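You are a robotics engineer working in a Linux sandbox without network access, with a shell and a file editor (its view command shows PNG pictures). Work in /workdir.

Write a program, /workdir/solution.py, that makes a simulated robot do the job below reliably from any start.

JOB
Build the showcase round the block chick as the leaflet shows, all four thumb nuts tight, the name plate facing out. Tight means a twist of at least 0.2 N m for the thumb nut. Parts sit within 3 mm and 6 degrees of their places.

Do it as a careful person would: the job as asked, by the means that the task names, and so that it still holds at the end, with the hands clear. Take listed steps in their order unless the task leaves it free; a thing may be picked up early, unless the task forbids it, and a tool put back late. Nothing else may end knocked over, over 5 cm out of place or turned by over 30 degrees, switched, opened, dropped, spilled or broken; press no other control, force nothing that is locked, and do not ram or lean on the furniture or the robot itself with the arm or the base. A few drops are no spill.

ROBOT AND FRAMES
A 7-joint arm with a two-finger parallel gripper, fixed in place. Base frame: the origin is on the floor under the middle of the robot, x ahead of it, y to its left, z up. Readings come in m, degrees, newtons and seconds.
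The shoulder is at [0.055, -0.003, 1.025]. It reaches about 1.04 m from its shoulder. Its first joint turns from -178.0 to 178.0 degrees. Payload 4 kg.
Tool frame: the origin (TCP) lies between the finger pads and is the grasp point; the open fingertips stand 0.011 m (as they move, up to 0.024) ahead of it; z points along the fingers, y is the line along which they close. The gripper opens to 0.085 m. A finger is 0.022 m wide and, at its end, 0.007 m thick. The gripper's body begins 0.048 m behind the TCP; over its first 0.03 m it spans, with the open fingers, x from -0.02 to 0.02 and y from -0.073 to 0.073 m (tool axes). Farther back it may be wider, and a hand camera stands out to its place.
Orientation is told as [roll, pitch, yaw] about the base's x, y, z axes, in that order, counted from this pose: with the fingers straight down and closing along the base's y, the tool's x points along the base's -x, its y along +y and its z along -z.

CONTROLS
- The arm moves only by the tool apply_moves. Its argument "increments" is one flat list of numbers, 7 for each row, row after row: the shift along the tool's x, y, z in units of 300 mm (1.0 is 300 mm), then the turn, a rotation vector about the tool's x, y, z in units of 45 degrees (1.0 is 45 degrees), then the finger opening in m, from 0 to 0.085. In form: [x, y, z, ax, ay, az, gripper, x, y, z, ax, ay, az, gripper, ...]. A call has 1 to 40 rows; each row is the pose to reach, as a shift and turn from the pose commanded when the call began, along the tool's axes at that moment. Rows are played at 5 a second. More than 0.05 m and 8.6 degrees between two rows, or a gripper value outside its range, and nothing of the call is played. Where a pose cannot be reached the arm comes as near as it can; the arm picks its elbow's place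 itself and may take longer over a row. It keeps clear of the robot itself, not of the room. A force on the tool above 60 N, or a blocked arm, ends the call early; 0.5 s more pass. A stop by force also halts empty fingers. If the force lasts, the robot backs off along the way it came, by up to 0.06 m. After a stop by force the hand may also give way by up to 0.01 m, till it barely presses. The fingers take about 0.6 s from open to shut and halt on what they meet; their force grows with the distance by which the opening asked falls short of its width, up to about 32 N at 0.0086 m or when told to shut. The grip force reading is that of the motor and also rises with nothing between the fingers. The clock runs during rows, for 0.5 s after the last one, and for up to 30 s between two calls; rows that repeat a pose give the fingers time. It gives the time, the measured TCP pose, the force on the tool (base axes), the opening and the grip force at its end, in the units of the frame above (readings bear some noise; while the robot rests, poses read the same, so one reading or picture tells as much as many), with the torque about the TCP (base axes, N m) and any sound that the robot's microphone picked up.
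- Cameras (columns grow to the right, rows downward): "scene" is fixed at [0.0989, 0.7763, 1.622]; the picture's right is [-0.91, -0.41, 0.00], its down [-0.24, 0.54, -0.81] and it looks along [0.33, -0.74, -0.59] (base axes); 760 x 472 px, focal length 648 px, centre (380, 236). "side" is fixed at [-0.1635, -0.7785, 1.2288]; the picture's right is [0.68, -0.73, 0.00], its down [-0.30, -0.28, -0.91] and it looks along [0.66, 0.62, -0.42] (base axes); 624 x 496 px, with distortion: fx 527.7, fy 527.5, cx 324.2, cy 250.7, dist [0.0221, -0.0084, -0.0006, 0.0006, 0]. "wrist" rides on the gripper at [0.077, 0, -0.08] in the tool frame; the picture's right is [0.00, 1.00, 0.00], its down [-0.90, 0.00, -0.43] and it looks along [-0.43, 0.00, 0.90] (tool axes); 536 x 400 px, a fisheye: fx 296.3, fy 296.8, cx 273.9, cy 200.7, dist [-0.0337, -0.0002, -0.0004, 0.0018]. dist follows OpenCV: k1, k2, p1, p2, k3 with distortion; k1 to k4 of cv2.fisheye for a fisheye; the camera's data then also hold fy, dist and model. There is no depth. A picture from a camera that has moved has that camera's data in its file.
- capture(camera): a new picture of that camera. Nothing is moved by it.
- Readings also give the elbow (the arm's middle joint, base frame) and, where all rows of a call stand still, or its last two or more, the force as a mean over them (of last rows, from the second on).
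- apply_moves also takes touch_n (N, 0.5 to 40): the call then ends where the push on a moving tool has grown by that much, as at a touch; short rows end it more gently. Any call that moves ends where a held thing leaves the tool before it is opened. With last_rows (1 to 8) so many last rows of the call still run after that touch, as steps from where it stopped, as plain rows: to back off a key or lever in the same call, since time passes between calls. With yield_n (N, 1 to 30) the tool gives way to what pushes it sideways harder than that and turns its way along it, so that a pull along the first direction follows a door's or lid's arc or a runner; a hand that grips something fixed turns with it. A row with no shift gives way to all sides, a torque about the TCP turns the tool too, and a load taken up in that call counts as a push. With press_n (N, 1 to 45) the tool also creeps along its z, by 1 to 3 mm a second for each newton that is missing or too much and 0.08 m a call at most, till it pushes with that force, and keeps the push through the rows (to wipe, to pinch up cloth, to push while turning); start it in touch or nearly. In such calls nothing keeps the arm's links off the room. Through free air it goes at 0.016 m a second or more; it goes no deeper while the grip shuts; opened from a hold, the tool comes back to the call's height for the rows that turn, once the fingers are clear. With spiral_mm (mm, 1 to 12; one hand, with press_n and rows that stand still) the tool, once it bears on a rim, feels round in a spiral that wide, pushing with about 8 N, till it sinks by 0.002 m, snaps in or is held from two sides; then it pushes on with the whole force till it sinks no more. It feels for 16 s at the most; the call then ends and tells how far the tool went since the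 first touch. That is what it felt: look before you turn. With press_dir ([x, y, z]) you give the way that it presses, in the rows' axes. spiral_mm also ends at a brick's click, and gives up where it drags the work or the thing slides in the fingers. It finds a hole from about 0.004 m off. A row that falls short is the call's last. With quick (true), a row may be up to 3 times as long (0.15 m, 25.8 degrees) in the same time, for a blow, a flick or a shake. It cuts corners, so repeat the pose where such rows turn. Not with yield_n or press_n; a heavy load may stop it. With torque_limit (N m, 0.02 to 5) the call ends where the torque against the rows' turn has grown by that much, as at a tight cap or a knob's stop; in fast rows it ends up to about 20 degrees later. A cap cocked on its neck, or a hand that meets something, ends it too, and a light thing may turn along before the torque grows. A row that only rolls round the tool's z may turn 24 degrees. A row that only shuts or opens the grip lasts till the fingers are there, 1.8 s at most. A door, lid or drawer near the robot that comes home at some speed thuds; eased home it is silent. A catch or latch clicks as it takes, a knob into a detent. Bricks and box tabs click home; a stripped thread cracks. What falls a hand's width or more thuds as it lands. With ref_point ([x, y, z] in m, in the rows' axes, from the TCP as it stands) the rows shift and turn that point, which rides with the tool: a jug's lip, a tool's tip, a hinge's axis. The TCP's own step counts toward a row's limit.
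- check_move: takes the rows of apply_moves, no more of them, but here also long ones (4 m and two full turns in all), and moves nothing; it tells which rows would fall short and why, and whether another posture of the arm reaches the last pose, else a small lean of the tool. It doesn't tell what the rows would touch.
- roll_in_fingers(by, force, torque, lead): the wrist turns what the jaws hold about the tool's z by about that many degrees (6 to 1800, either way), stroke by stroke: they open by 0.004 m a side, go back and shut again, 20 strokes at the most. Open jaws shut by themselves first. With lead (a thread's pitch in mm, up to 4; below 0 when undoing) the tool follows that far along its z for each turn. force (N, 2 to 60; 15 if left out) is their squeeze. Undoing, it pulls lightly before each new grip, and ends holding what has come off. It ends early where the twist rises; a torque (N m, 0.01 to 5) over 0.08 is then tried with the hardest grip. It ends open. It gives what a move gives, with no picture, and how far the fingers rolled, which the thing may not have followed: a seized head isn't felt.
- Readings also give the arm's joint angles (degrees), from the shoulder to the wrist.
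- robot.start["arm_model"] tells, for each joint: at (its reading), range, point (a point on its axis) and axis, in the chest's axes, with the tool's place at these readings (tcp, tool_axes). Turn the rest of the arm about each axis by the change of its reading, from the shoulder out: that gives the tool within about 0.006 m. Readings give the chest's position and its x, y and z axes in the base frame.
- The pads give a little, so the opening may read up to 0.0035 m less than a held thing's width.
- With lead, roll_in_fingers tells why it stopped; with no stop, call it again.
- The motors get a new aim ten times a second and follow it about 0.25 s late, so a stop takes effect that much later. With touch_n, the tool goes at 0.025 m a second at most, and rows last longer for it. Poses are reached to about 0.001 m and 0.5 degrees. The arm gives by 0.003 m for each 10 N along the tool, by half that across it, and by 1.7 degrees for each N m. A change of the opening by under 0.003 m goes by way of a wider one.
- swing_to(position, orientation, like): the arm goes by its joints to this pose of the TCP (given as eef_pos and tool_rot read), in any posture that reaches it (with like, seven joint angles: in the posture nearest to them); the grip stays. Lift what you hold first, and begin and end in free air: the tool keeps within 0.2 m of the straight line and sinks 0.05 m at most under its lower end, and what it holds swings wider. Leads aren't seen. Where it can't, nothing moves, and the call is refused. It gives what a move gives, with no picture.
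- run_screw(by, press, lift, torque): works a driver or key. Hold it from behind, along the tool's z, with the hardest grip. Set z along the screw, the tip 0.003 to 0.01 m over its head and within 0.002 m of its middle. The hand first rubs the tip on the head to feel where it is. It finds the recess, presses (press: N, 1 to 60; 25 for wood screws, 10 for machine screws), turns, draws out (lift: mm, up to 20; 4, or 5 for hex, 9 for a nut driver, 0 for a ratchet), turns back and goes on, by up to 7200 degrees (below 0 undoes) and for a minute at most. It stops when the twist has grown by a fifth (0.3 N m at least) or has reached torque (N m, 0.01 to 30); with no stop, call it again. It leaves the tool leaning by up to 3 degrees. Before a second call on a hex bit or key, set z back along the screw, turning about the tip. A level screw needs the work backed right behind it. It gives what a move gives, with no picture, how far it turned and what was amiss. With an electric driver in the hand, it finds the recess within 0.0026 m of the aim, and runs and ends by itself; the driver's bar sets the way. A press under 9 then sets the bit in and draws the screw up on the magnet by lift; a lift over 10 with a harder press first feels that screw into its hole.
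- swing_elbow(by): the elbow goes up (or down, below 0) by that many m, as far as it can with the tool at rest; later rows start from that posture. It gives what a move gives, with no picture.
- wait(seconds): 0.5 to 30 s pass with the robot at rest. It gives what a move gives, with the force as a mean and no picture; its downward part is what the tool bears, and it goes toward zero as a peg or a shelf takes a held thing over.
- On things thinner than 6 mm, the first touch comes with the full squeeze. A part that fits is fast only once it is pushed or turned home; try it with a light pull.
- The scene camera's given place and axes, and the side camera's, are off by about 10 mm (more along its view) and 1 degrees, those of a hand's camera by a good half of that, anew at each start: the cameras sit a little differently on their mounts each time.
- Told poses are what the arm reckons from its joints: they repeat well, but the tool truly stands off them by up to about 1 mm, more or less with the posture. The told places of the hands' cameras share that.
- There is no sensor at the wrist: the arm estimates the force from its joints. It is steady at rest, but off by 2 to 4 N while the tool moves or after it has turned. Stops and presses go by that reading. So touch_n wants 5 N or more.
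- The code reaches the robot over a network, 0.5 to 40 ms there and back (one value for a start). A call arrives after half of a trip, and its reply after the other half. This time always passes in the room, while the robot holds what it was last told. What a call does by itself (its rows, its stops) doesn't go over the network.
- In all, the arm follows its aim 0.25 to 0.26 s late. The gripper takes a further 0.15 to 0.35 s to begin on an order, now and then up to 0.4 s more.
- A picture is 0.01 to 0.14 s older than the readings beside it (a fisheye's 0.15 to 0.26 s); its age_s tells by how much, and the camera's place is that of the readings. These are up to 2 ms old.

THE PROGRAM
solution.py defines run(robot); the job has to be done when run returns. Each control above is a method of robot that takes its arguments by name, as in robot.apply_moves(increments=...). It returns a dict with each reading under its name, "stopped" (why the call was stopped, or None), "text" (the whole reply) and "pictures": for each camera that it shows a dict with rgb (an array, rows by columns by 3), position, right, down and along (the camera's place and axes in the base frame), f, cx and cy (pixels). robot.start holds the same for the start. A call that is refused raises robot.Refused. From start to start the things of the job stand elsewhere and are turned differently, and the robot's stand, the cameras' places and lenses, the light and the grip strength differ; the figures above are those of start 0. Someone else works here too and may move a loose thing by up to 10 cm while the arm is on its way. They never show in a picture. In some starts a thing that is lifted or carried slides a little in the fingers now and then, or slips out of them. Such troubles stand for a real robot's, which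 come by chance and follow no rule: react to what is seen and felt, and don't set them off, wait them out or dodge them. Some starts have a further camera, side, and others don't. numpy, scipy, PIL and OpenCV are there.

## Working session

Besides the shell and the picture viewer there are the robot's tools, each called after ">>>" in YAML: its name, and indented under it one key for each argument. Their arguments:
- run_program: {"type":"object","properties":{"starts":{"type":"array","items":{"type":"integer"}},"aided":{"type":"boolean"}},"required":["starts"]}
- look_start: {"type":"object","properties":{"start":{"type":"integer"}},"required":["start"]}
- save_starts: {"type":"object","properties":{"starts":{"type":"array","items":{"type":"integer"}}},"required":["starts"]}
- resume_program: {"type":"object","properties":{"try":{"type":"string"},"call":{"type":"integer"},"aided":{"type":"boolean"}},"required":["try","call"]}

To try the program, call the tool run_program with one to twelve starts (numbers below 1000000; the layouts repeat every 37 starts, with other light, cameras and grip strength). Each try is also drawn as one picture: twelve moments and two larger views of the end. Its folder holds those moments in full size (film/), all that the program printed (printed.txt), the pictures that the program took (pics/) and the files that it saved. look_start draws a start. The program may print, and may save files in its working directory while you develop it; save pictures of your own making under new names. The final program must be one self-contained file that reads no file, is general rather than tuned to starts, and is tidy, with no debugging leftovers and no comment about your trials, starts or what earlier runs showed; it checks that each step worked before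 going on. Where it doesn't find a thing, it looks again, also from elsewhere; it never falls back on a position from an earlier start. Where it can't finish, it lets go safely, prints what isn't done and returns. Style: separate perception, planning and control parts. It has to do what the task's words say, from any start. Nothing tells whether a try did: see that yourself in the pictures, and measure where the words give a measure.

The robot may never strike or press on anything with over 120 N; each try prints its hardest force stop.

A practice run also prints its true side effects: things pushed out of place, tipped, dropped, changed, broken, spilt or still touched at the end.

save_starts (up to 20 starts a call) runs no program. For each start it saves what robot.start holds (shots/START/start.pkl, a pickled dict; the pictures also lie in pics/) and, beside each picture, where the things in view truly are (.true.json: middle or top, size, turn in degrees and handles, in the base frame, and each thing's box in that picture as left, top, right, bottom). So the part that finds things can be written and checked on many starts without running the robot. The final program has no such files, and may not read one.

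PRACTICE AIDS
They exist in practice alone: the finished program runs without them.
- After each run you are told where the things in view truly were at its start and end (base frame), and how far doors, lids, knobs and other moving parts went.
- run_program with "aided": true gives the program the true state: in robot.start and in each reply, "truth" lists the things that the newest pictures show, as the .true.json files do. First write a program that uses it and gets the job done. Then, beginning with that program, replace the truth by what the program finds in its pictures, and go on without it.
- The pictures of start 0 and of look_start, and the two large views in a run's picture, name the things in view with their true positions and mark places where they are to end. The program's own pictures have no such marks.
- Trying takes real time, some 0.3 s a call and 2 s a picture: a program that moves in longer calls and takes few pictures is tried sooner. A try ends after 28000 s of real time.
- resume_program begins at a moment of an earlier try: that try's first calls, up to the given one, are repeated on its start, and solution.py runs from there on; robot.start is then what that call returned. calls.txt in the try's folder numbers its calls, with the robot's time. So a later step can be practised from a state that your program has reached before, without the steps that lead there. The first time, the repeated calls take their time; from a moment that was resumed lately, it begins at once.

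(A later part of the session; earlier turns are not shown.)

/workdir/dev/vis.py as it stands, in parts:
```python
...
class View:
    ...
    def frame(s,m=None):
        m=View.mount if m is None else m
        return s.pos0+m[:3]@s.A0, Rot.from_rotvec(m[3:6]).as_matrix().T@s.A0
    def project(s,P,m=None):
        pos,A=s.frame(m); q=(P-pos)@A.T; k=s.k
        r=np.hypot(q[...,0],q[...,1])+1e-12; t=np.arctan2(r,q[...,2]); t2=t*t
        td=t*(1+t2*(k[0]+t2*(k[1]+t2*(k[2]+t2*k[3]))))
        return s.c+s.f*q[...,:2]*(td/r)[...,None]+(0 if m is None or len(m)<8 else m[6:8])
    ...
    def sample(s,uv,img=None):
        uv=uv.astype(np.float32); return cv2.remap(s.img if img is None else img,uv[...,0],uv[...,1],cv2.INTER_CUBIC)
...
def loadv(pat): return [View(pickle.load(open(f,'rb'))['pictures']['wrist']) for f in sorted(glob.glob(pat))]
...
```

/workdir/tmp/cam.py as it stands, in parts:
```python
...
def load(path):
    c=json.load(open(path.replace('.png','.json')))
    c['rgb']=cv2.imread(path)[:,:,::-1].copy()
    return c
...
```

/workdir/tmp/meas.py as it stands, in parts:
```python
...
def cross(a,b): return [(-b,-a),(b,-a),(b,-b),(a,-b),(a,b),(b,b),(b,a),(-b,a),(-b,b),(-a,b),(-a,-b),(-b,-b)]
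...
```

```bash
cd /workdir; cat dev/edge.py; cat tmp/meas.py; cat tmp/trayfind.py; cat tmp/ba.py; sed -n '/^def run/,$p' solution.py
```

```text
from vis import *
BRIGHT=np.array([1,1,1])/3.; WARM=np.array([1,0,-1.]); RED=np.array([1,-0.5,-0.5]); GOLD=np.array([0.5,0.5,-1]); MINT=np.array([-0.3,1,-0.4])
def ring(r,z,ch,z0=None,c=(0,0),n=36,hole=False):
    a=np.arange(n)*2*np.pi/n; N=np.stack([np.cos(a),np.sin(a),0*a],1)
    P=N*r+[c[0],c[1],z]; return pack(P,-N if hole else N,z0,ch)
def poly(pts,z,ch,z0=None,n=None,hole=False,closed=True):
    pts=np.array(pts,float); P=[];N=[]
    for i in range(len(pts)-(not closed)):
        a,b=pts[i],pts[(i+1)%len(pts)]; d=b-a; L=np.linalg.norm(d); k=n[i] if isinstance(n,list) else n
        for t in (np.arange(k)+1)/(k+1): P.append([*(a+d*t),z]); N.append([d[1]/L,-d[0]/L,0])
    N=np.array(N); return pack(np.array(P),-N if hole else N,z0,ch)
def rect(x0,x1,y0,y1): return [(x0,y0),(x1,y0),(x1,y1),(x0,y1)]
def pack(P,N,z0,ch):
    B=P.copy()
    if z0 is not None: B[:,2]=z0
    return np.hstack([P,B,N,np.cross([0,0,1.],N),np.tile(ch,(len(P),1))])
def place(E,R,t,v,near=None):
    P=E[:,:3]@R.T+t;B=E[:,3:6]@R.T+t;N=E[:,6:9]@R.T
    if near is None: near=np.sum(N*(v.frame()[0]-P),1)>0
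    return np.where(near[:,None],B,P),N,E[:,9:12]@R.T,near
def seek(v,E,R,t,reach,minimum=4):
    P,N,T,near=place(E,R,t,v); uv=v.project(P)
    d=v.project(P+1e-4*T)-uv; d/=np.linalg.norm(d,axis=1)[:,None]+1e-12; n=np.stack([-d[:,1],d[:,0]],1)
    n*=np.sign(np.sum(n*(v.project(P+1e-4*N)-uv),1))[:,None]
    s=np.arange(-reach-1,reach+1.01,0.5); g=uv[:,None]+s[None,:,None]*n[:,None]
    prof=sum(v.sample(g+k*d[:,None]) for k in(-1,0,1))/3
    val=np.einsum('nsc,nc->ns',prof,E[:,12:15]); gr=(val[:,:-2]-val[:,2:]); s=s[1:-1]
    i=np.argmax(gr[:,1:-1]*np.exp(-0.5*(s[1:-1]/reach)**2),1)+1; k=np.arange(len(E))
    for _ in range(2): i=np.clip(i+(gr[k,i+1]>gr[k,i]).astype(int)-(gr[k,i-1]>gr[k,i]),1,len(s)-2)
    a,b,c=gr[k,i-1],gr[k,i],gr[k,i+1]; off=s[i]+0.25*(a-c)/np.minimum(a-2*b+c,-1e-6)
    ok=(b>minimum)&(b>=a)&(b>=c)&(uv[:,0]>12)&(uv[:,0]<524)&(uv[:,1]>8)&((uv[:,1]<245)|((np.abs(uv[:,0]-272)<80)&(uv[:,1]<380)))
    ok&=np.sum((P-v.frame()[0])*v.frame()[1][2],1)>0
    return uv+off[:,None]*n,n,ok,near
def measure(V,shape,par,free,pose,reach=(4,3,2,2),mount=False,name=''):
    par=dict(par); x=np.array([par[k] for k in free]+list(pose)+(list(View.mount[:3]*1000)+list(np.degrees(View.mount[3:])) if mount else []),float); nf=len(free)
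    def unpack(x):
        p=dict(par); p.update(zip(free,x[:nf])); E=shape(**{k:v/1000 for k,v in p.items()})
        if mount: View.mount=np.r_[x[-6:-3]/1000,np.radians(x[-3:])]
        return E,Rot.from_euler('z',x[nf+2],degrees=True).as_matrix(),np.array([x[nf]/1000,x[nf+1]/1000,0.749])
    for rc in reach:
        E,R,t=unpack(x); O=[seek(v,E,R,t,rc) for v in V]; x0=x.copy()
        def res(x):
            E,R,t=unpack(x)
            return np.concatenate([np.sum((v.project(place(E,R,t,v,near)[0])-q)*n,1)[ok] for v,(q,n,ok,near) in zip(V,O)]+[(x-x0)*0.05])
        o=least_squares(res,x,loss='cauchy',f_scale=rc/4); x=o.x
    print(name,{k:round(float(v),2) for k,v in zip(free,x)},[round(float(v),2) for v in x[nf:]],len(o.fun),'med',np.median(np.abs(o.fun)).round(3))
    return unpack(x)
def draw(v,E,R,t,sc=3,half=None):
    uv=v.project(place(E,R,t,v)[0]); im=cv2.resize(v.rgb[:,:,::-1],None,fx=sc,fy=sc,interpolation=cv2.INTER_CUBIC)
    for p in (uv+0.5)*sc-0.5: cv2.circle(im,(int(p[0]*16),int(p[1]*16)),16,(0,255,0),-1,cv2.LINE_AA,4)
    if half: c=(uv.mean(0)*sc); im=cv2.getRectSubPix(im,(2*half,2*half),(float(c[0]),float(c[1])))
    return im
import sys; sys.path.insert(0,'dev')
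from edge import *
V=loadv('runs/004_start36/v*.pkl'); View.mount=np.load('tmp/mount36.npy')
def cross(a,b): return [(-b,-a),(b,-a),(b,-b),(a,-b),(a,b),(b,b),(b,a),(-b,a),(-b,b),(-a,b),(-a,-b),(-b,-b)]
def base(w,f,bk,h,da,db,dh,sy,sw,sl,sh,iw,il,pr,ph):
    return np.vstack([poly(rect(-w,w,-f,bk),h,WARM,0,n=20),poly(cross(da,db),dh,-WARM,h,n=[14,3,3]*4),
      poly(rect(-sl,sl,-sy-sw,-sy+sw),sh,BRIGHT,n=[10,2]*2),poly(rect(-il,il,-sy-iw,-sy+iw),sh,BRIGHT,n=[10,1]*2,hole=True),ring(pr,ph,BRIGHT,n=12)])
par=dict(w=88,f=108,bk=88,h=16,da=80,db=57,dh=19,sy=96,sw=8,sl=42,sh=24,iw=3.5,il=37.5,pr=4.5,ph=35)
out=[]
r=measure(V[:11],base,par,list(par),[515,-15,-90],name='base'); out+=[draw(V[7],*r,half=330)]
def lid(w,h,hs,hr,iw,kr,kh): return np.vstack([poly(rect(-w,w,-w,w),h,WARM,0,n=20),poly(rect(-iw,iw,-iw,iw),h,WARM,n=14,hole=True),ring(kr,kh,BRIGHT)]+[ring(hr,h,BRIGHT,c=(a*hs,b*hs),n=10,hole=True) for a in(-1,1) for b in(-1,1)])
par=dict(w=82,h=8,hs=68,hr=4,iw=55,kr=15,kh=32)
r=measure(V[17:21],lid,par,list(par),[535,-305,-90],name='lid'); out+=[draw(V[20],*r,half=330)]
def tt(r,h,hr,hh,pr,ph): return np.vstack([ring(r,h,RED,0,n=60),ring(hr,hh,BRIGHT),ring(pr,ph,-RED,n=12)])
par=dict(r=48,h=5,hr=22,hh=19,pr=3,ph=27)
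r=measure(V[11:15],tt,par,list(par),[394,-269,-90],name='tt'); out+=[draw(V[14],*r,sc=5,half=330)]
def post(w,s,d,b,h):
    q=[(s,-w),(w,-w),(w,-s),(d,-s),(d,s)]; pts=[]
    for k in range(4): pts+=q; q=[(-y,x) for x,y in q]
    return np.vstack([poly(pts,h,BRIGHT,n=2),poly(rect(-b,b,-b,b),h,BRIGHT,n=2,hole=True)])
par=dict(w=11,s=3.2,d=6,b=3.5,h=100)
r=measure(V[26:29],post,par,list(par),[440,155,-90],reach=(2,2,1.5,1.5),name='post'); out+=[draw(V[27],*r,sc=9,half=330)]
def pane(l,w,h): return poly(rect(-l,l,-w,w),h,BRIGHT,n=[20,1]*2)
par=dict(l=61.5,w=2,h=95)
r=measure(V[29:33],pane,par,list(par),[445,290,-90],name='pane'); out+=[draw(V[29],*r,sc=2,half=330)]
def brg(r,h,hr): return np.vstack([ring(r,h,BRIGHT),ring(hr,h,BRIGHT,n=12,hole=True)])
par=dict(r=21,h=10,hr=5)
r=measure(V[:7]+V[26:27]+V[28:29],brg,par,list(par),[363,50,0],name='brg'); out+=[draw(V[28],*r,sc=6,half=330)]
cv2.imwrite('tmp/m.png',cv2.resize(np.vstack([np.hstack(out[:3]),np.hstack(out[3:])]),None,fx=0.8,fy=0.8,interpolation=cv2.INTER_AREA))
def rough_tray(pic):
    g=np.arange(-1.1,1.1,0.005); X,Y=np.meshgrid(g,g); P=np.stack([X,Y,0*X+0.749],-1)
    q=(P-pic['position'])@np.array([pic['right'],pic['down'],pic['along']]).T
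    uv=(q[...,:2]/np.maximum(q[...,2:],1e-3)*pic['f']+[pic['cx'],pic['cy']]).astype(np.float32)
    im=cv2.remap(cv2.GaussianBlur(np.ascontiguousarray(pic['rgb']),(0,0),1),uv[...,0],uv[...,1],cv2.INTER_LINEAR).astype(float); s=im.sum(2)+30
    m=((im[...,2]-im[...,0])/s>0.09)&((im[...,2]-im[...,1])/s>0.03)
    pts=P[m][:,:2]; best=None
    for a in np.arange(0,180,1.5):
        u=np.array([np.cos(np.radians(a)),np.sin(np.radians(a))]); v=np.array([-u[1],u[0]])
        H=np.histogram2d(pts@u,pts@v,bins=320,range=[[-1.6,1.6]]*2)[0].astype(np.float32)
        B=cv2.GaussianBlur(cv2.boxFilter(H,-1,(31,79),normalize=False),(0,0),1.5); i,j=np.unravel_index(B.argmax(),B.shape)
        if best is None or B.max()>best[0]: best=(B.max(),u*(i*0.01-1.595)+v*(j*0.01-1.595),a)
    _,c,a=best
    if np.array([-np.sin(np.radians(a)),np.cos(np.radians(a))])@c<0: a-=180
    return c,a
import sys; sys.path.insert(0,'dev')
from vis import *
V=loadv('runs/004_start36/v*.pkl')
sift=cv2.SIFT_create(contrastThreshold=0.015)
K=[]
for v in V:
    g=cv2.cvtColor(v.rgb,cv2.COLOR_RGB2GRAY); m=np.zeros_like(g); m[:245,20:-20]=1; m[:380,190:350]=1
    k,d=sift.detectAndCompute(g,m); K.append((np.array([p.pt for p in k])-0.25,d,np.array([p.size for p in k])))
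M=[]
bf=cv2.BFMatcher()
for i in range(len(V)):
    for j in range(i+1,len(V)):
        for a,b in bf.knnMatch(K[i][1],K[j][1],k=2):
            if a.distance<0.7*b.distance and K[i][2][a.queryIdx]<7: M.append((i,j,*K[i][0][a.queryIdx],*K[j][0][a.trainIdx]))
M=np.array(M); print(len(M))
I=M[:,0].astype(int);J=M[:,1].astype(int)
def res(m):
    View.mount=m[:6]
    P=np.array([v.frame()[0] for v in V]); da=np.zeros((len(M),3));db=da.copy()
    for i,v in enumerate(V):
        da[I==i]=v.ray(M[I==i,2:4]); db[J==i]=v.ray(M[J==i,4:6])
    n=np.cross(da,db); nn=np.linalg.norm(n,axis=1)+1e-9; b=P[J]-P[I]
    ta=np.sum(np.cross(b,db)*n,1)/nn**2; tb=np.sum(np.cross(b,da)*n,1)/nn**2
    return np.sum(b*n,1)/nn/(np.abs(ta)+np.abs(tb)+0.02)*2*296,ta,tb,nn
m=np.zeros(6)
for th in (25,8,3,2,2):
    r,ta,tb,nn=res(m); ok=(np.abs(r)<th)&(ta>0.08)&(tb>0.08)&(ta<0.6)&(nn>0.15)
    o=least_squares(lambda m:res(m)[0][ok],m,loss='cauchy',f_scale=th/3,x_scale=[1e-3]*3+[3e-3]*3); m=o.x
    print(ok.sum(),np.round(m[:3]*1000,2),np.round(np.degrees(m[3:]),3),np.median(np.abs(o.fun)))
View.mount=m; np.save('tmp/mount36.npy',m)
ims=[V[i].ortho([0.505,-0.015],0.11,0.0004,0.766)[:,:,::-1] for i in (0,1,2,3,4,5)]
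cv2.imwrite('tmp/m.png',np.vstack([np.hstack(ims[:3]),np.hstack(ims[3:])]))
def run(robot):
    t0=time.time(); a=Arm(robot); c,yaw=rough_tray(robot.start['pictures']['scene'])
    u=np.array([np.cos(np.radians(yaw)),np.sin(np.radians(yaw))]); v=np.array([-u[1],u[0]])
    S_=[(-0.3,0.06,-90,0,1.07),(-0.1,0.06,-90,0,1.07),(0.1,0.06,-90,0,1.07),(0.3,0.06,-90,0,1.07),
        (0.2,-0.12,-20,0,1.06),(0.0,-0.12,-20,20,1.06),(-0.2,-0.08,0,-20,1.05),(-0.3,-0.15,-20,0,1.05),(0.1,-0.05,180,0,1.06),(0.2,0.0,180,-20,1.04)]
    k=0
    for du,dv,h,lean,z in S_:
        for pull in np.arange(0,0.3,0.02):
            R=down(yaw+h,lean); xy=c+u*du+v*dv; xy=xy-pull*xy/np.linalg.norm(xy); p=np.array([*xy,z])-R@CAM; q,d=ik(p,R)
            if d<0.72: break
        if abs(q[6])>168: R=down(yaw+h+(25 if q[6]<0 else -25),lean); p=np.array([*xy,z])-R@CAM
        try: a.swing(p,R)
        except robot.Refused as e: print('refused',k,e); continue
        a.go(p,R,hold=0); r=robot.capture(camera='wrist'); pic=r['pictures']['wrist']; pic['arm']={k_:a.last[k_] for k_ in('eef_pos','tool_rot','opening','joint angles')}
        pickle.dump({'pictures':{'wrist':pic}},open(f'v{k:02d}.pkl','wb')); k+=1
    print('T',a.last['time_s'],round(time.time()-t0),time.strftime('%H:%M:%S'))
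```

```bash
cd /workdir; cat tmp/mos.py; python3 - <<'E'
import pickle,cv2,numpy as np,glob
for s in (2,29):
    ims=[pickle.load(open(f,'rb'))['pictures']['wrist']['rgb'][:,:,::-1] for f in sorted(glob.glob(f'runs/008_start{s}/v*.pkl'))]
    ims+= [ims[0]*0]*(12-len(ims))
    cv2.imwrite(f'tmp/m{s}.png',np.vstack([np.hstack(ims[i:i+3]) for i in (0,3,6,9)]))
p=pickle.load(open('runs/008_start2/v00.pkl','rb'))['pictures']['wrist']; print({k:v for k,v in p.items() if k!='rgb'})
E
cat runs/008_start2/printed.txt; ls runs/008_start2; cat shots/2/pics/*scene*.true.json | head -c 2500
```

```text
import sys,pickle,glob,cv2,numpy as np
def rd(f): return pickle.load(open(f,'rb'))['pictures']['wrist']['rgb'][:,:,::-1].copy() if f.endswith('pkl') else cv2.imread(f)
def mos(files,out,cols=3,scale=1.0,crop=None):
    ims=[]
    for f in files:
        im=rd(f)
        if crop: im=im[crop[1]:crop[3],crop[0]:crop[2]]
        im=cv2.resize(im,None,fx=scale,fy=scale,interpolation=cv2.INTER_CUBIC if scale>1 else cv2.INTER_AREA)
        if ims and im.shape!=ims[0].shape: im=cv2.resize(im,ims[0].shape[1::-1])
        cv2.putText(im,f.split('/')[-1][:-4],(4,14),0,0.5,(255,0,255),1); ims.append(im)
    while len(ims)%cols: ims.append(ims[0]*0)
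    cv2.imwrite(out,np.vstack([np.hstack(ims[i:i+cols]) for i in range(0,len(ims),cols)]))
if __name__=='__main__':
    crop=None if sys.argv[3]=='-' else [int(v) for v in sys.argv[3].split(',')]
    mos(sys.argv[4:],'tmp/m.png',int(sys.argv[1]),float(sys.argv[2]),crop)
{'position': array([0.5414, 0.2206, 1.0691]), 'right': array([-0.0349, -0.9994, -0.0012]), 'down': array([-0.8982,  0.0309,  0.4384]), 'along': array([-0.4381,  0.0164, -0.8988]), 'f': 296.3, 'cx': 273.9, 'cy': 200.7, 'fy': 296.8, 'dist': array([-0.0337, -0.0002, -0.0004,  0.0018]), 'model': 'fisheye', 'age_s': 0.186, 'arm': {'eef_pos': [0.4642, 0.2229, 0.9898], 'tool_rot': [-0.1, -0.3, 178.1], 'opening': 0.0853, 'joint angles': [28.0, 23.7, -0.8, 87.0, 0.1, 69.6, -30.7]}}
T 42.1 65 00:06:13
calls.txt
film
film.png
pics
printed.txt
solution.py
v00.pkl
v01.pkl
v02.pkl
v03.pkl
v04.pkl
v05.pkl
v06.pkl
v07.pkl
v08.pkl
v09.pkl
{"time_s": 0.0, "things": [{"name": "showcase base", "centre": [0.499, -0.095, 0.816], "size": [0.176, 0.196, 0.134], "yaw": 101.0, "tilt": 0, "foot_top_z": [0.749, 0.883], "box": [308, 174, 432, 300]}, {"name": "thrust bearing", "centre": [0.405, -0.27, 0.754], "size": [0.042, 0.042, 0.01], "yaw": 77.0, "tilt": 0, "foot_top_z": [0.749, 0.759], "box": [333, 321, 357, 344]}, {"name": "red turntable", "centre": [0.387, -0.367, 0.762], "size": [0.096, 0.096, 0.027], "yaw": 93.0, "tilt": 0, "foot_top_z": [0.749, 0.776], "box": [320, 358, 378, 414]}, {"name": "block chick", "centre": [0.49, -0.25, 0.776], "size": [0.04, 0.048, 0.054], "yaw": -175.0, "tilt": 0, "foot_top_z": [0.749, 0.803], "box": [374, 288, 399, 321]}, {"name": "showcase lid", "centre": [0.535, -0.405, 0.765], "size": [0.164, 0.164, 0.032], "yaw": -90.0, "tilt": 0, "foot_top_z": [0.749, 0.781], "box": [379, 327, 507, 444]}, {"name":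 "slotted post", "centre": [0.37, 0.055, 0.799], "size": [0.022, 0.022, 0.1], "yaw": -90.0, "tilt": 0, "foot_top_z": [0.749, 0.849], "box": [282, 177, 300, 218]}, {"name": "clear pane", "centre": [0.385, 0.19, 0.797], "size": [0.123, 0.004, 0.095], "yaw": -90.0, "tilt": 0, "foot_top_z": [0.749, 0.844], "box": [280, 127, 296, 190]}, {"name": "slotted post", "centre": [0.44, 0.055, 0.799], "size": [0.022, 0.022, 0.1], "yaw": -90.0, "tilt": 0, "foot_top_z": [0.749, 0.849], "box": [315, 170, 331, 212]}, {"name": "clear pane", "centre": [0.445, 0.19, 0.797], "size": [0.123, 0.004, 0.095], "yaw": -90.0, "tilt": 0, "foot_top_z": [0.749, 0.844], "box": [305, 123, 320, 173]}, {"name": "slotted post", "centre": [0.51, 0.055, 0.799], "size": [0.022, 0.022, 0.1], "yaw": -90.0, "tilt": 0, "foot_top_z": [0.749, 0.849], "box": [347, 164, 361, 205]}, {"name": "clear pane", "centre": [0.505, 0.19, 0.797], "size": [0.123, 0.004, 0.095], "yaw": -90.0, "tilt": 0, "foot_top_z": [0.749, 0.844], "box": [330, 118, 346, 181]}, {"name": "slotted post", "centre": [0.58, 0.055, 0.799], "size": [0.022, 0.022, 0.1], "yaw": -90.0, "tilt": 0, "foot_top_z": [0.749, 0.849], "box": [379, 158, 391, 199]}, {"name": "clear pane", "centre": [0.565, 0.19, 0.797], "size": [0.123, 0.004, 0.095], "yaw": -90.0, "tilt": 0, "foot_top_z": [0.749, 0.844], "box": [354, 114, 370, 176]}, {"name": "name plate", "centre": [0.585, -0.265, 0.763], "size": [0.072, 0.004, 0.028], "yaw": -90.0, "tilt": 0, "foot_top_z": [0.749, 0.777], "box": [430, 284, 447, 323]}, {"name": "thumb nut", "centre": [0.387, 0.291, 0.75], "size"
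```

View /workdir/tmp/m2.png

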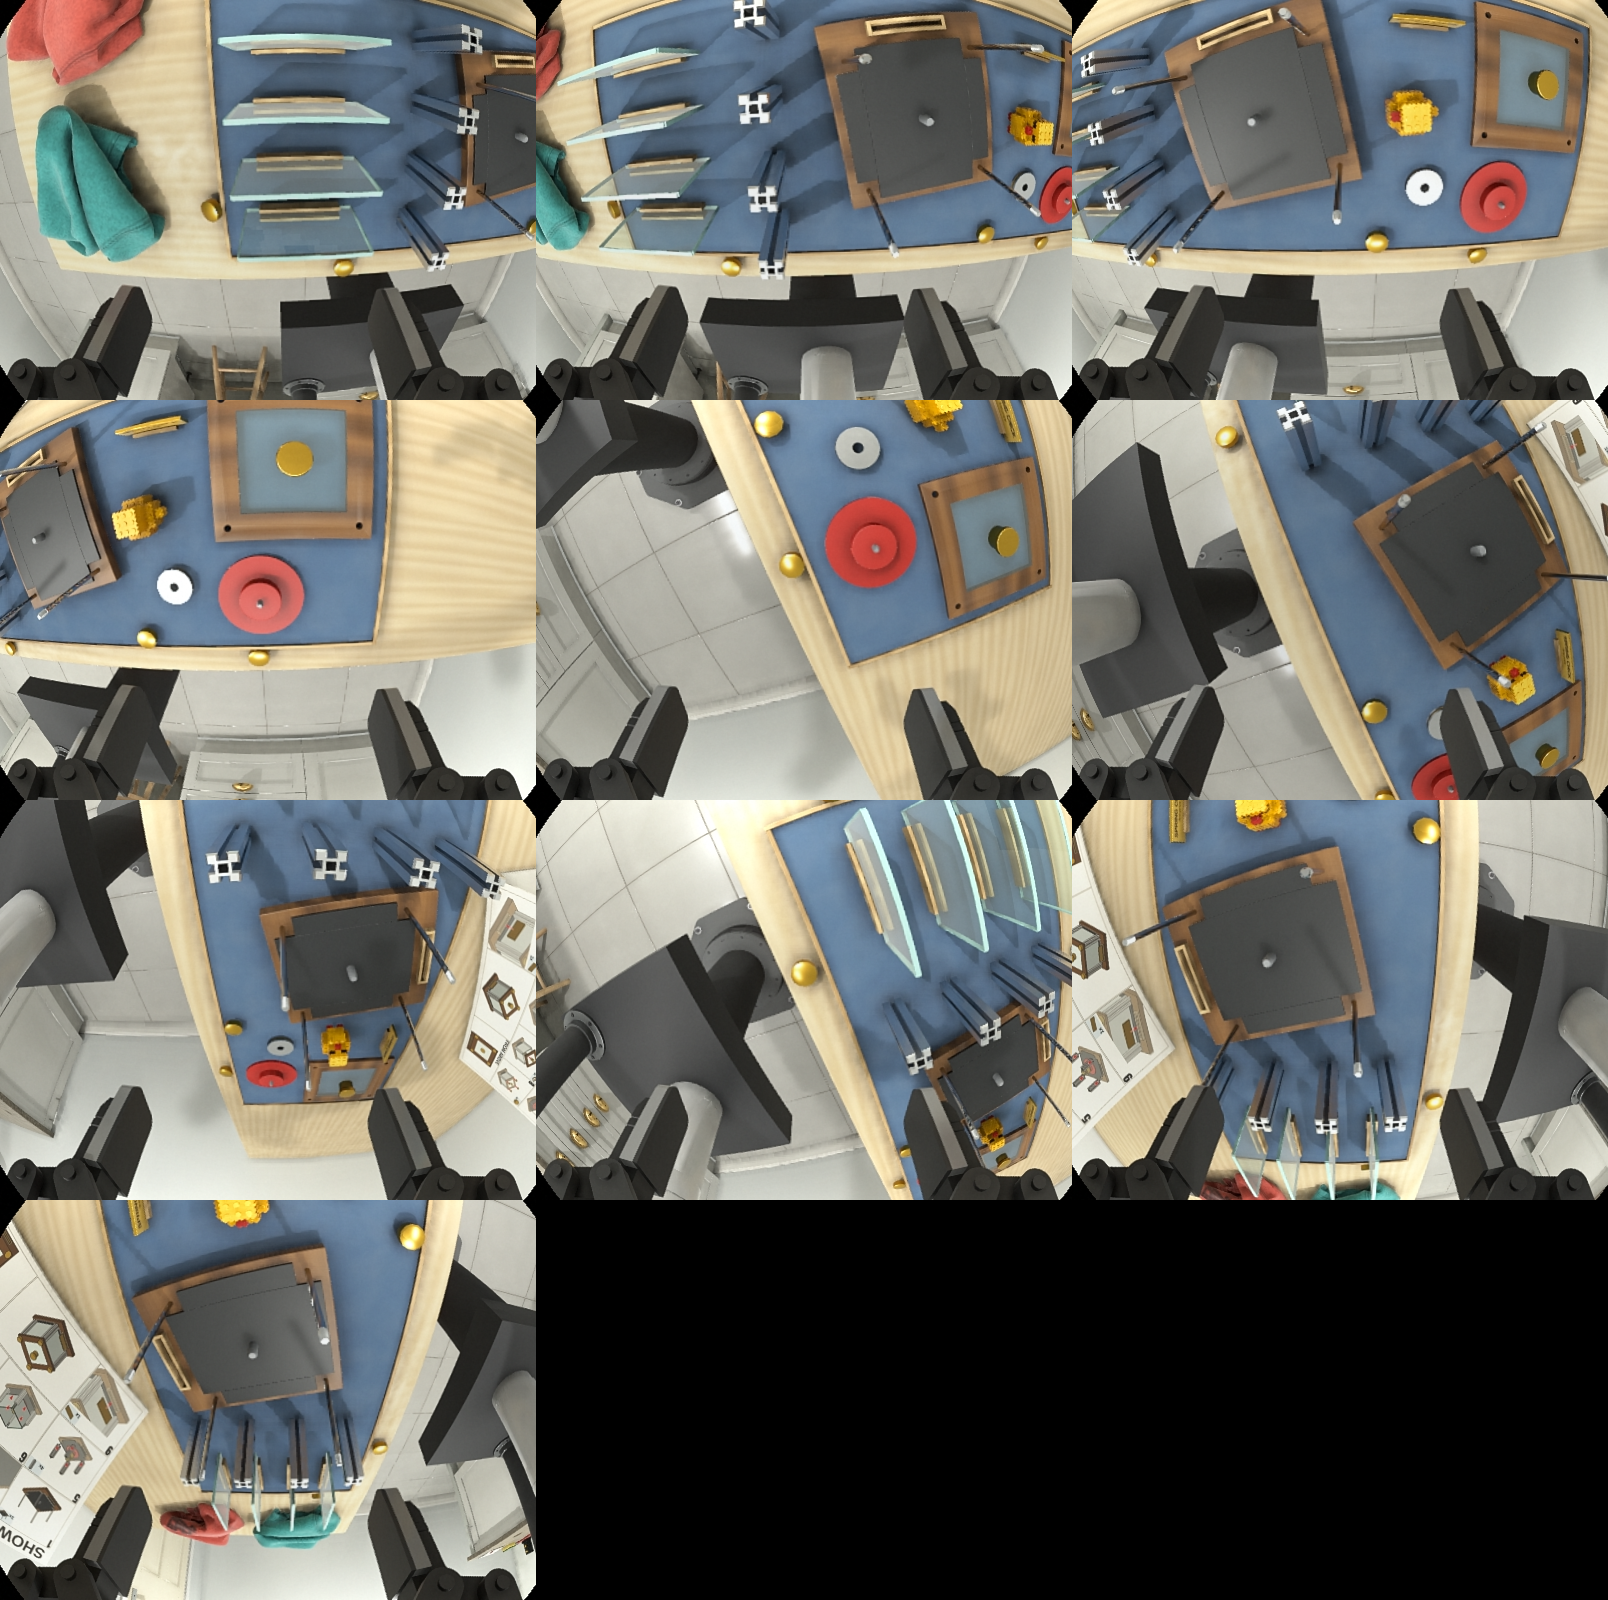

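```bash
cd /workdir; python3 - <<'E'
import pickle,cv2,numpy as np,glob
ims=[]
for s in (8,13,14,15,29,30):
    for k in (1,3): ims.append(pickle.load(open(f'runs/008_start{s}/v0{k}.pkl','rb'))['pictures']['wrist']['rgb'][:300,:,::-1])
cv2.imwrite(f'tmp/m.png',np.vstack([np.hstack(ims[i:i+3]) for i in (0,3,6,9)]))
E
cat runs/006_start36/solution.py | sed -n '/^def run/,$p' | head -80
```

```text
def run(robot):
    a=Arm(robot); C=np.array([0.515,-0.015]); k=[0]; t0=time.time()
    def snap(n): k[0]+=1; return a.snap(f's{k[0]:02d}_{n}')
    def find(name,near):
        r=snap('see'); T=[t for t in r['truth'] if name in t['name']]
        t=min(T,key=lambda t:np.linalg.norm(np.array(t['centre'][:2])-near)); c=np.array(t['centre'][:2]); return c
    def tip(p,R,L):
        p=np.array(p); log=[]
        for i in range(5):
            e=a.p+a.R[:,2]*L-p-R[:,2]*L; er=np.degrees(np.linalg.norm(Rot.from_matrix(a.R@R.T).as_rotvec())); log.append((round(float(np.linalg.norm(e)*1000),2),round(float(er),2)))
            if np.linalg.norm(e)<0.00025 and er<0.25: break
            if er<0.25: a.go(a.p-e,a.R,hold=1)
            else: a.go(p,R,hold=1)
        return log
    def over(xy,yaw,z,g=None):
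        a.go([a.p[0],a.p[1],0.99],hold=0); a.go([*xy,0.99],down(yaw),g=g,hold=0); a.go([*xy,z],down(yaw))
    def job(name,xy,yaw,z,w,to,yaw2,rise,entry,L,off=(0,0)):
        over(xy,yaw,z+0.06,w+0.02); xy=find(name,xy)+off
        a.go([*xy,z],down(yaw),step=0.015); tip([*xy,z],down(yaw),L)
        a.grip(0.0); a.say(name+' shut'); snap(name+'_held0')
        loc=a.R.T@(np.array([*xy,z-L])-a.p); print('   loc',np.round(loc*1000,2))
        a.go([*xy,z+0.03],step=0.01)
        over(to,yaw2,z+rise+entry+0.004); print('   ',tip([*to,z+rise+entry+0.004],down(yaw2),L)); snap(name+'_above')
        rows=a.rows([([a.p[0],a.p[1],z+rise+entry-0.004],a.R)],0.002); 
        a.play(rows,touch_n=6)
        if not a.last['stopped']: a.go([a.p[0],a.p[1],z+rise-0.004],step=0.005,touch_n=8,hold=0)
        a.say('  down want %.4f'%(z+rise))
        if a.p[2]>z+rise+0.004:
            a.play([(a.p,a.R,a.g)]*2,press_n=8,spiral_mm=2); a.say('  spiral')
            if a.p[2]>z+rise+0.003: a.go([a.p[0],a.p[1],z+rise-0.004],step=0.005,touch_n=8,hold=0); a.say('  down')
        snap(name+'_in'); a.grip(w+0.012)
        a.go(a.p+[0,0,0.06],step=0.02); r=snap(name+'_done')
        print('   ',[(t['centre'],t['yaw'],t['tilt']) for t in r['truth'] if (name in t['name'] and np.linalg.norm(np.array(t['centre'][:2])-to)<0.03) or 'base' in t['name']],round(time.time()-t0))
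    a.swing([0.45,0,1.02],down(180))
    job('bearing',[0.363,0.05],90,0.773,0.042,C,90,0.021,0.02,0.024)
    job('turntable',[0.38,-0.325],180,0.7785,0.045,C,180,0.031,0.01,0.03)
    job('chick',[0.484,-0.165],180,0.809,0.025,C,180,0.049,0.009,0.06,off=np.array([-0.004,0]))
    for x,c in zip((0.37,0.44,0.51,0.58),((1,-1),(1,1),(-1,-1),(-1,1))):
        job('post',[x,0.155],180,0.841,0.022,C+np.array(c)*0.068,180,0.018,0.116,0.092)
    for x,c,yaw in zip((0.385,0.445,0.505,0.565),((1,0),(-1,0),(0,-1),(0,1)),(270,270,180,180)):
        job('pane',[x,0.29],270,0.844,0.004,C+np.array(c)*0.068,yaw,0.021,0.097,0.095)
    job('lid',[0.535,-0.305],180,0.787,0.032,C,180,0.118,0.016,0.038)
    over([0.288,-0.285],180,0.82,0.05); xy=find('nut',[0.288,-0.285]); a.exact([*xy,0.7655],step=0.01); a.grip(0); a.say('nut'); snap('nut_held')
    over(C+[-0.068,-0.068],180,0.915); tip([*(C-0.068),0.915],down(180),0.025); snap('nut_above')
```

View /workdir/tmp/m.png

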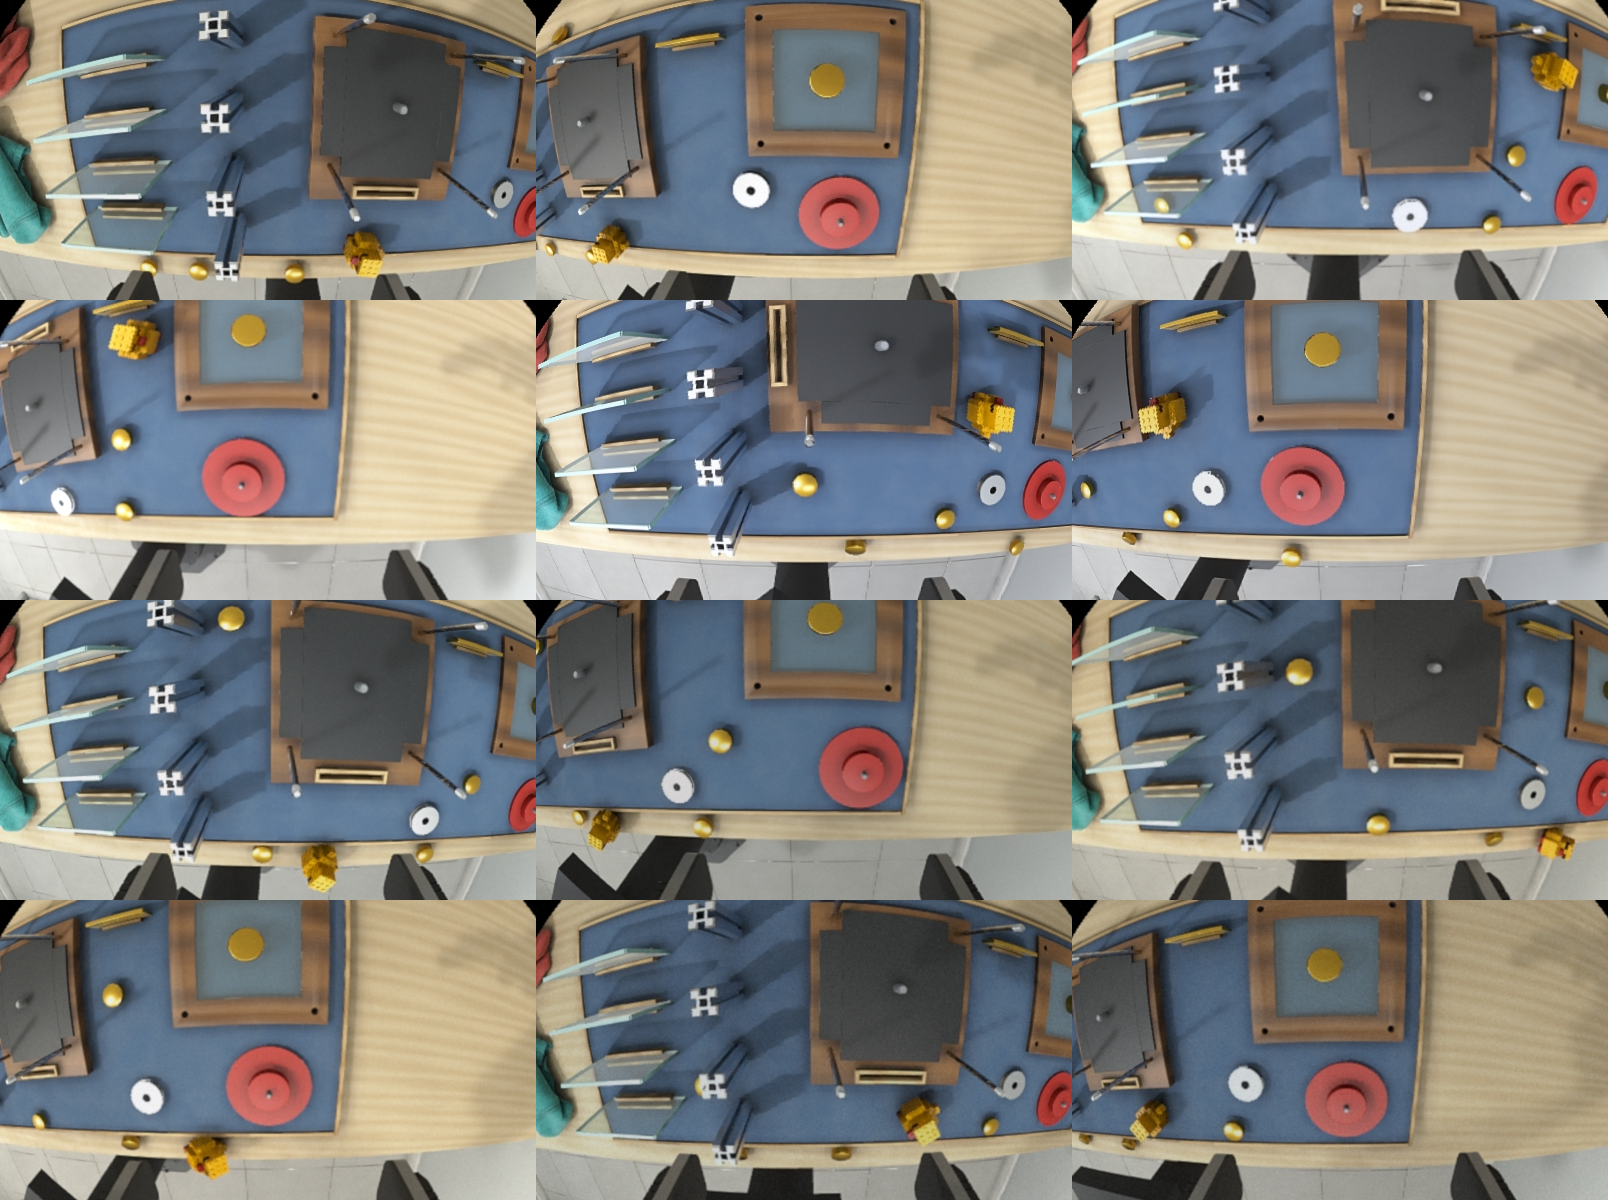

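```bash
cd /workdir; ls runs/006_start36/*.pkl | xargs -n1 basename | tr '\n' ' '; python3 tmp/mos.py 3 1 - runs/006_start36/s0[38]_*above.pkl runs/006_start36/s13_*above.pkl runs/006_start36/s18_*above.pkl runs/006_start36/s28_*above.pkl runs/006_start36/s38_*above.pkl runs/006_start36/s48_*above.pkl runs/006_start36/s58_*above.pkl runs/006_start36/*nut_above.pkl
```

```text
s01_see.pkl s02_bearing_held0.pkl s03_bearing_above.pkl s04_bearing_in.pkl s05_bearing_done.pkl s06_see.pkl s07_turntable_held0.pkl s08_turntable_above.pkl s09_turntable_in.pkl s10_turntable_done.pkl s11_see.pkl s12_chick_held0.pkl s13_chick_above.pkl s14_chick_in.pkl s15_chick_done.pkl s16_see.pkl s17_post_held0.pkl s18_post_above.pkl s19_post_in.pkl s20_post_done.pkl s21_see.pkl s22_post_held0.pkl s23_post_above.pkl s24_post_in.pkl s25_post_done.pkl s26_see.pkl s27_post_held0.pkl s28_post_above.pkl s29_post_in.pkl s30_post_done.pkl s31_see.pkl s32_post_held0.pkl s33_post_above.pkl s34_post_in.pkl s35_post_done.pkl s36_see.pkl s37_pane_held0.pkl s38_pane_above.pkl s39_pane_in.pkl s40_pane_done.pkl s41_see.pkl s42_pane_held0.pkl s43_pane_above.pkl s44_pane_in.pkl s45_pane_done.pkl s46_see.pkl s47_pane_held0.pkl s48_pane_above.pkl s49_pane_in.pkl s50_pane_done.pkl s51_see.pkl s52_pane_held0.pkl s53_pane_above.pkl s54_pane_in.pkl s55_pane_done.pkl s56_see.pkl s57_lid_held0.pkl s58_lid_above.pkl s59_lid_in.pkl s60_lid_done.pkl s61_see.pkl s62_nut_held.pkl s63_nut_above.pkl 
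```

View /workdir/tmp/m.png

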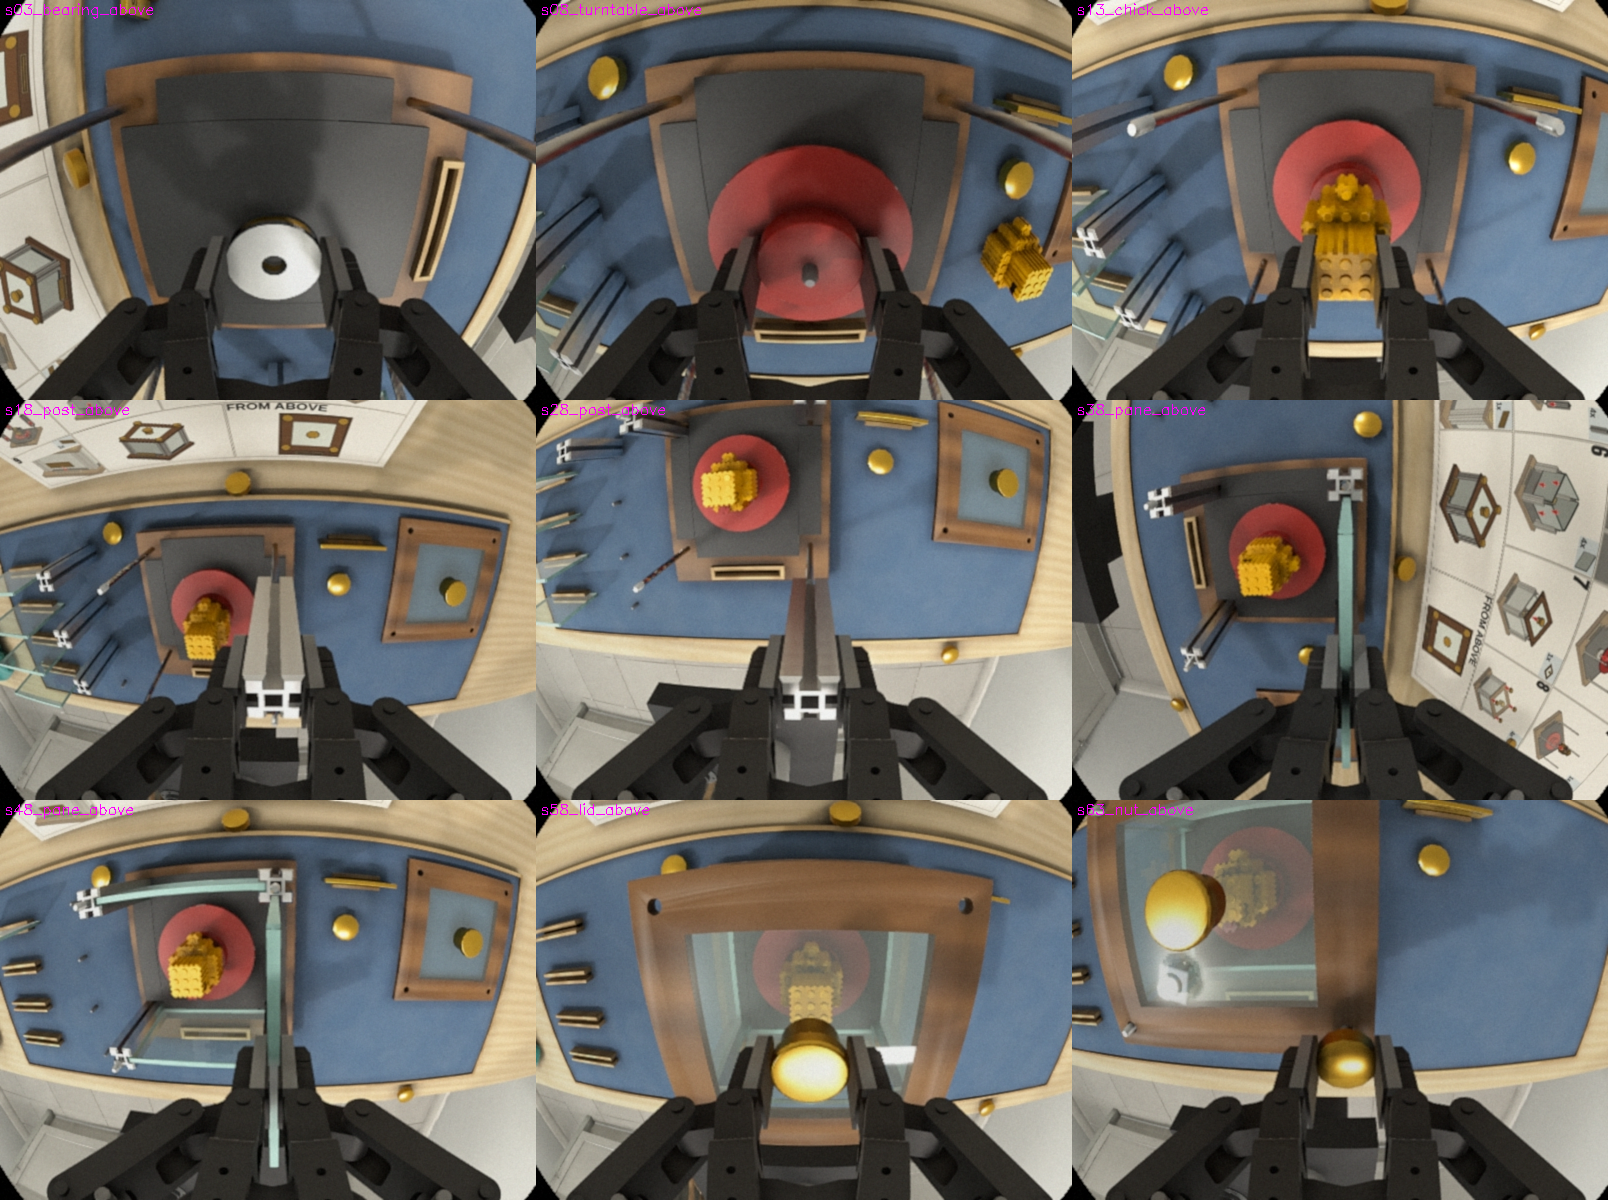

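```bash
cd /workdir; cat > tmp/zoom.py <<'E'
import sys; sys.path.insert(0,'dev')
from vis import *
View.mount=np.load('tmp/mount36.npy')
V=loadv('runs/004_start36/v*.pkl')+loadv('runs/006_start36/s0[16]*.pkl')+loadv('runs/006_start36/s11*.pkl')+loadv('runs/006_start36/s08*.pkl')
def persp(v,c,half,n=300):
    pos=v.frame()[0]; d=c-pos; D=np.linalg.norm(d); d/=D; r=np.cross(d,[0,0,1.]); r/=np.linalg.norm(r); dn=np.cross(d,r)
    g=np.linspace(-half,half,n); X,Y=np.meshgrid(g,g); P=c+X[...,None]*r+Y[...,None]*dn
    im=np.clip(v.sample(v.project(P)),0,255).astype(np.uint8)[:,:,::-1].copy()
    cv2.putText(im,'az%d el%d d%d'%(np.degrees(np.arctan2(-d[1],-d[0])),np.degrees(np.arcsin(-d[2])),D*1000),(4,14),0,0.5,(255,0,255),1); return im
c=np.array(eval(sys.argv[1])); L=[]
for i,v in enumerate(V):
    uv=v.project(c); D=np.linalg.norm(c-v.frame()[0])
    if 30<uv[0]<506 and 20<uv[1]<270: L.append((D,i))
L.sort(); ims=[persp(V[i],c,float(sys.argv[2])) for D,i in L[:15]]
while len(ims)%5: ims.append(ims[0]*0)
cv2.imwrite('tmp/m.png',np.vstack([np.hstack(ims[i:i+5]) for i in range(0,len(ims),5)]))
E
python3 tmp/zoom.py "[0.484,-0.165,0.776]" 0.042; python3 -c "
import json;d=json.load(open([f for f in __import__('glob').glob('shots/36/pics/*scene*.true.json')][0]))
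for t in d['things']:
  if 'chick' in t['name'] or 'nut' in t['name'] or 'plate' in t['name']: print(t)"
```

```text
{'name': 'block chick', 'centre': [0.484, -0.165, 0.776], 'size': [0.04, 0.048, 0.054], 'yaw': -90.0, 'tilt': 0, 'foot_top_z': [0.749, 0.803], 'box': [403, 157, 432, 193]}
{'name': 'name plate', 'centre': [0.585, -0.165, 0.763], 'size': [0.072, 0.004, 0.028], 'yaw': -90.0, 'tilt': 0, 'foot_top_z': [0.749, 0.777], 'box': [357, 147, 376, 181]}
{'name': 'thumb nut', 'centre': [0.604, 0.108, 0.756], 'size': [0.027, 0.027, 0.014], 'yaw': 14.0, 'tilt': 0, 'foot_top_z': [0.749, 0.763], 'box': [285, 258, 292, 273]}
{'name': 'thumb nut', 'centre': [0.288, -0.285, 0.747], 'size': [0.027, 0.027, 0.014], 'yaw': 154.0, 'tilt': 0, 'foot_top_z': [0.74, 0.754], 'box': [530, 168, 545, 181]}
```

View /workdir/tmp/m.png

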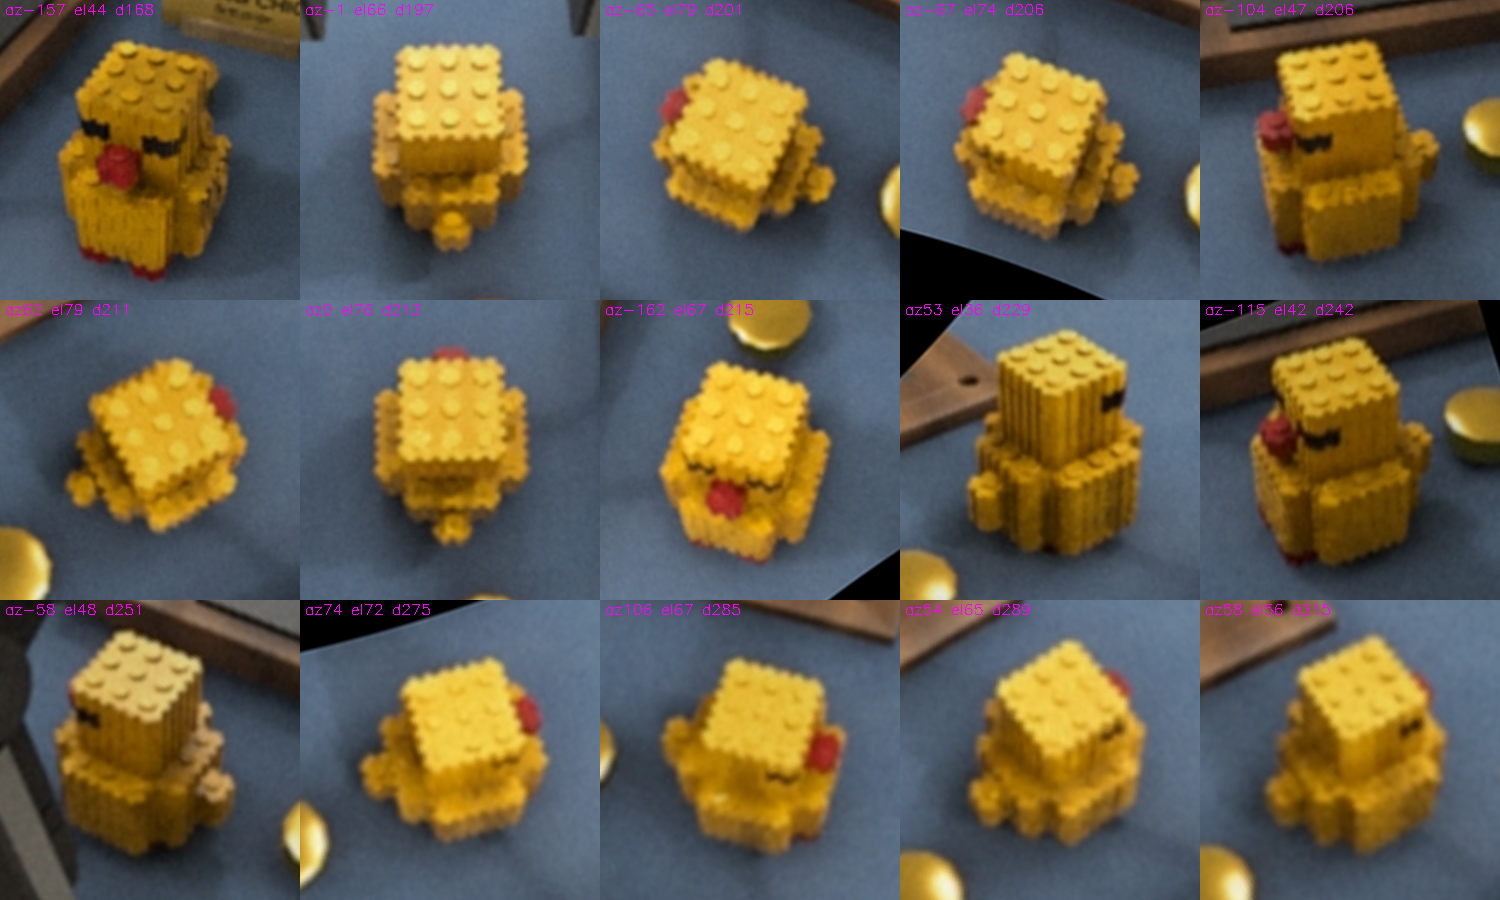

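```bash
cd /workdir; cat > tmp/orth.py <<'E'
import sys,json; sys.path.insert(0,'dev')
from vis import *
def truth(s): return json.load(open(glob.glob(f'shots/{s}/pics/*scene*.true.json')[0]))['things']
out=[]
for s in (2,8,13,14,15,29,30,35):
    V=loadv(f'runs/008_start{s}/v*.pkl'); T=truth(s); P=np.array([t['centre'] for t in T if 'post' in t['name']]); o=P.mean(0); yaw=np.radians([t['yaw'] for t in T if 'post' in t['name']][0])
    u=np.array([np.cos(yaw),np.sin(yaw),0]); w=np.array([-u[1],u[0],0])
    X,Y=np.meshgrid(np.arange(-0.42,0.7,0.0015),np.arange(0.36,-0.24,-0.0015)); G=o+X[...,None]*u+Y[...,None]*w; G[...,2]=0.745
    S=[]
    for v in V:
        uv=v.project(G); im=v.sample(uv); ok=(uv[...,0]>10)&(uv[...,0]<526)&(uv[...,1]>3)&((uv[...,1]<275)|((abs(uv[...,0]-272)<90)&(uv[...,1]<395))); im[~ok]=np.nan; S.append(im)
    m=np.nan_to_num(np.nanmedian(S,0)).clip(0,255).astype(np.uint8)[:,:,::-1].copy(); cv2.putText(m,f'{s} {np.degrees(yaw):.0f} {o[:2].round(3)}',(4,14),0,0.5,(255,0,255),1); out.append(m)
cv2.imwrite('tmp/m.png',np.vstack([np.hstack(out[i:i+2]) for i in (0,2,4,6)]))
E
python3 tmp/orth.py 2>/dev/null
```

```text
(no output)
```

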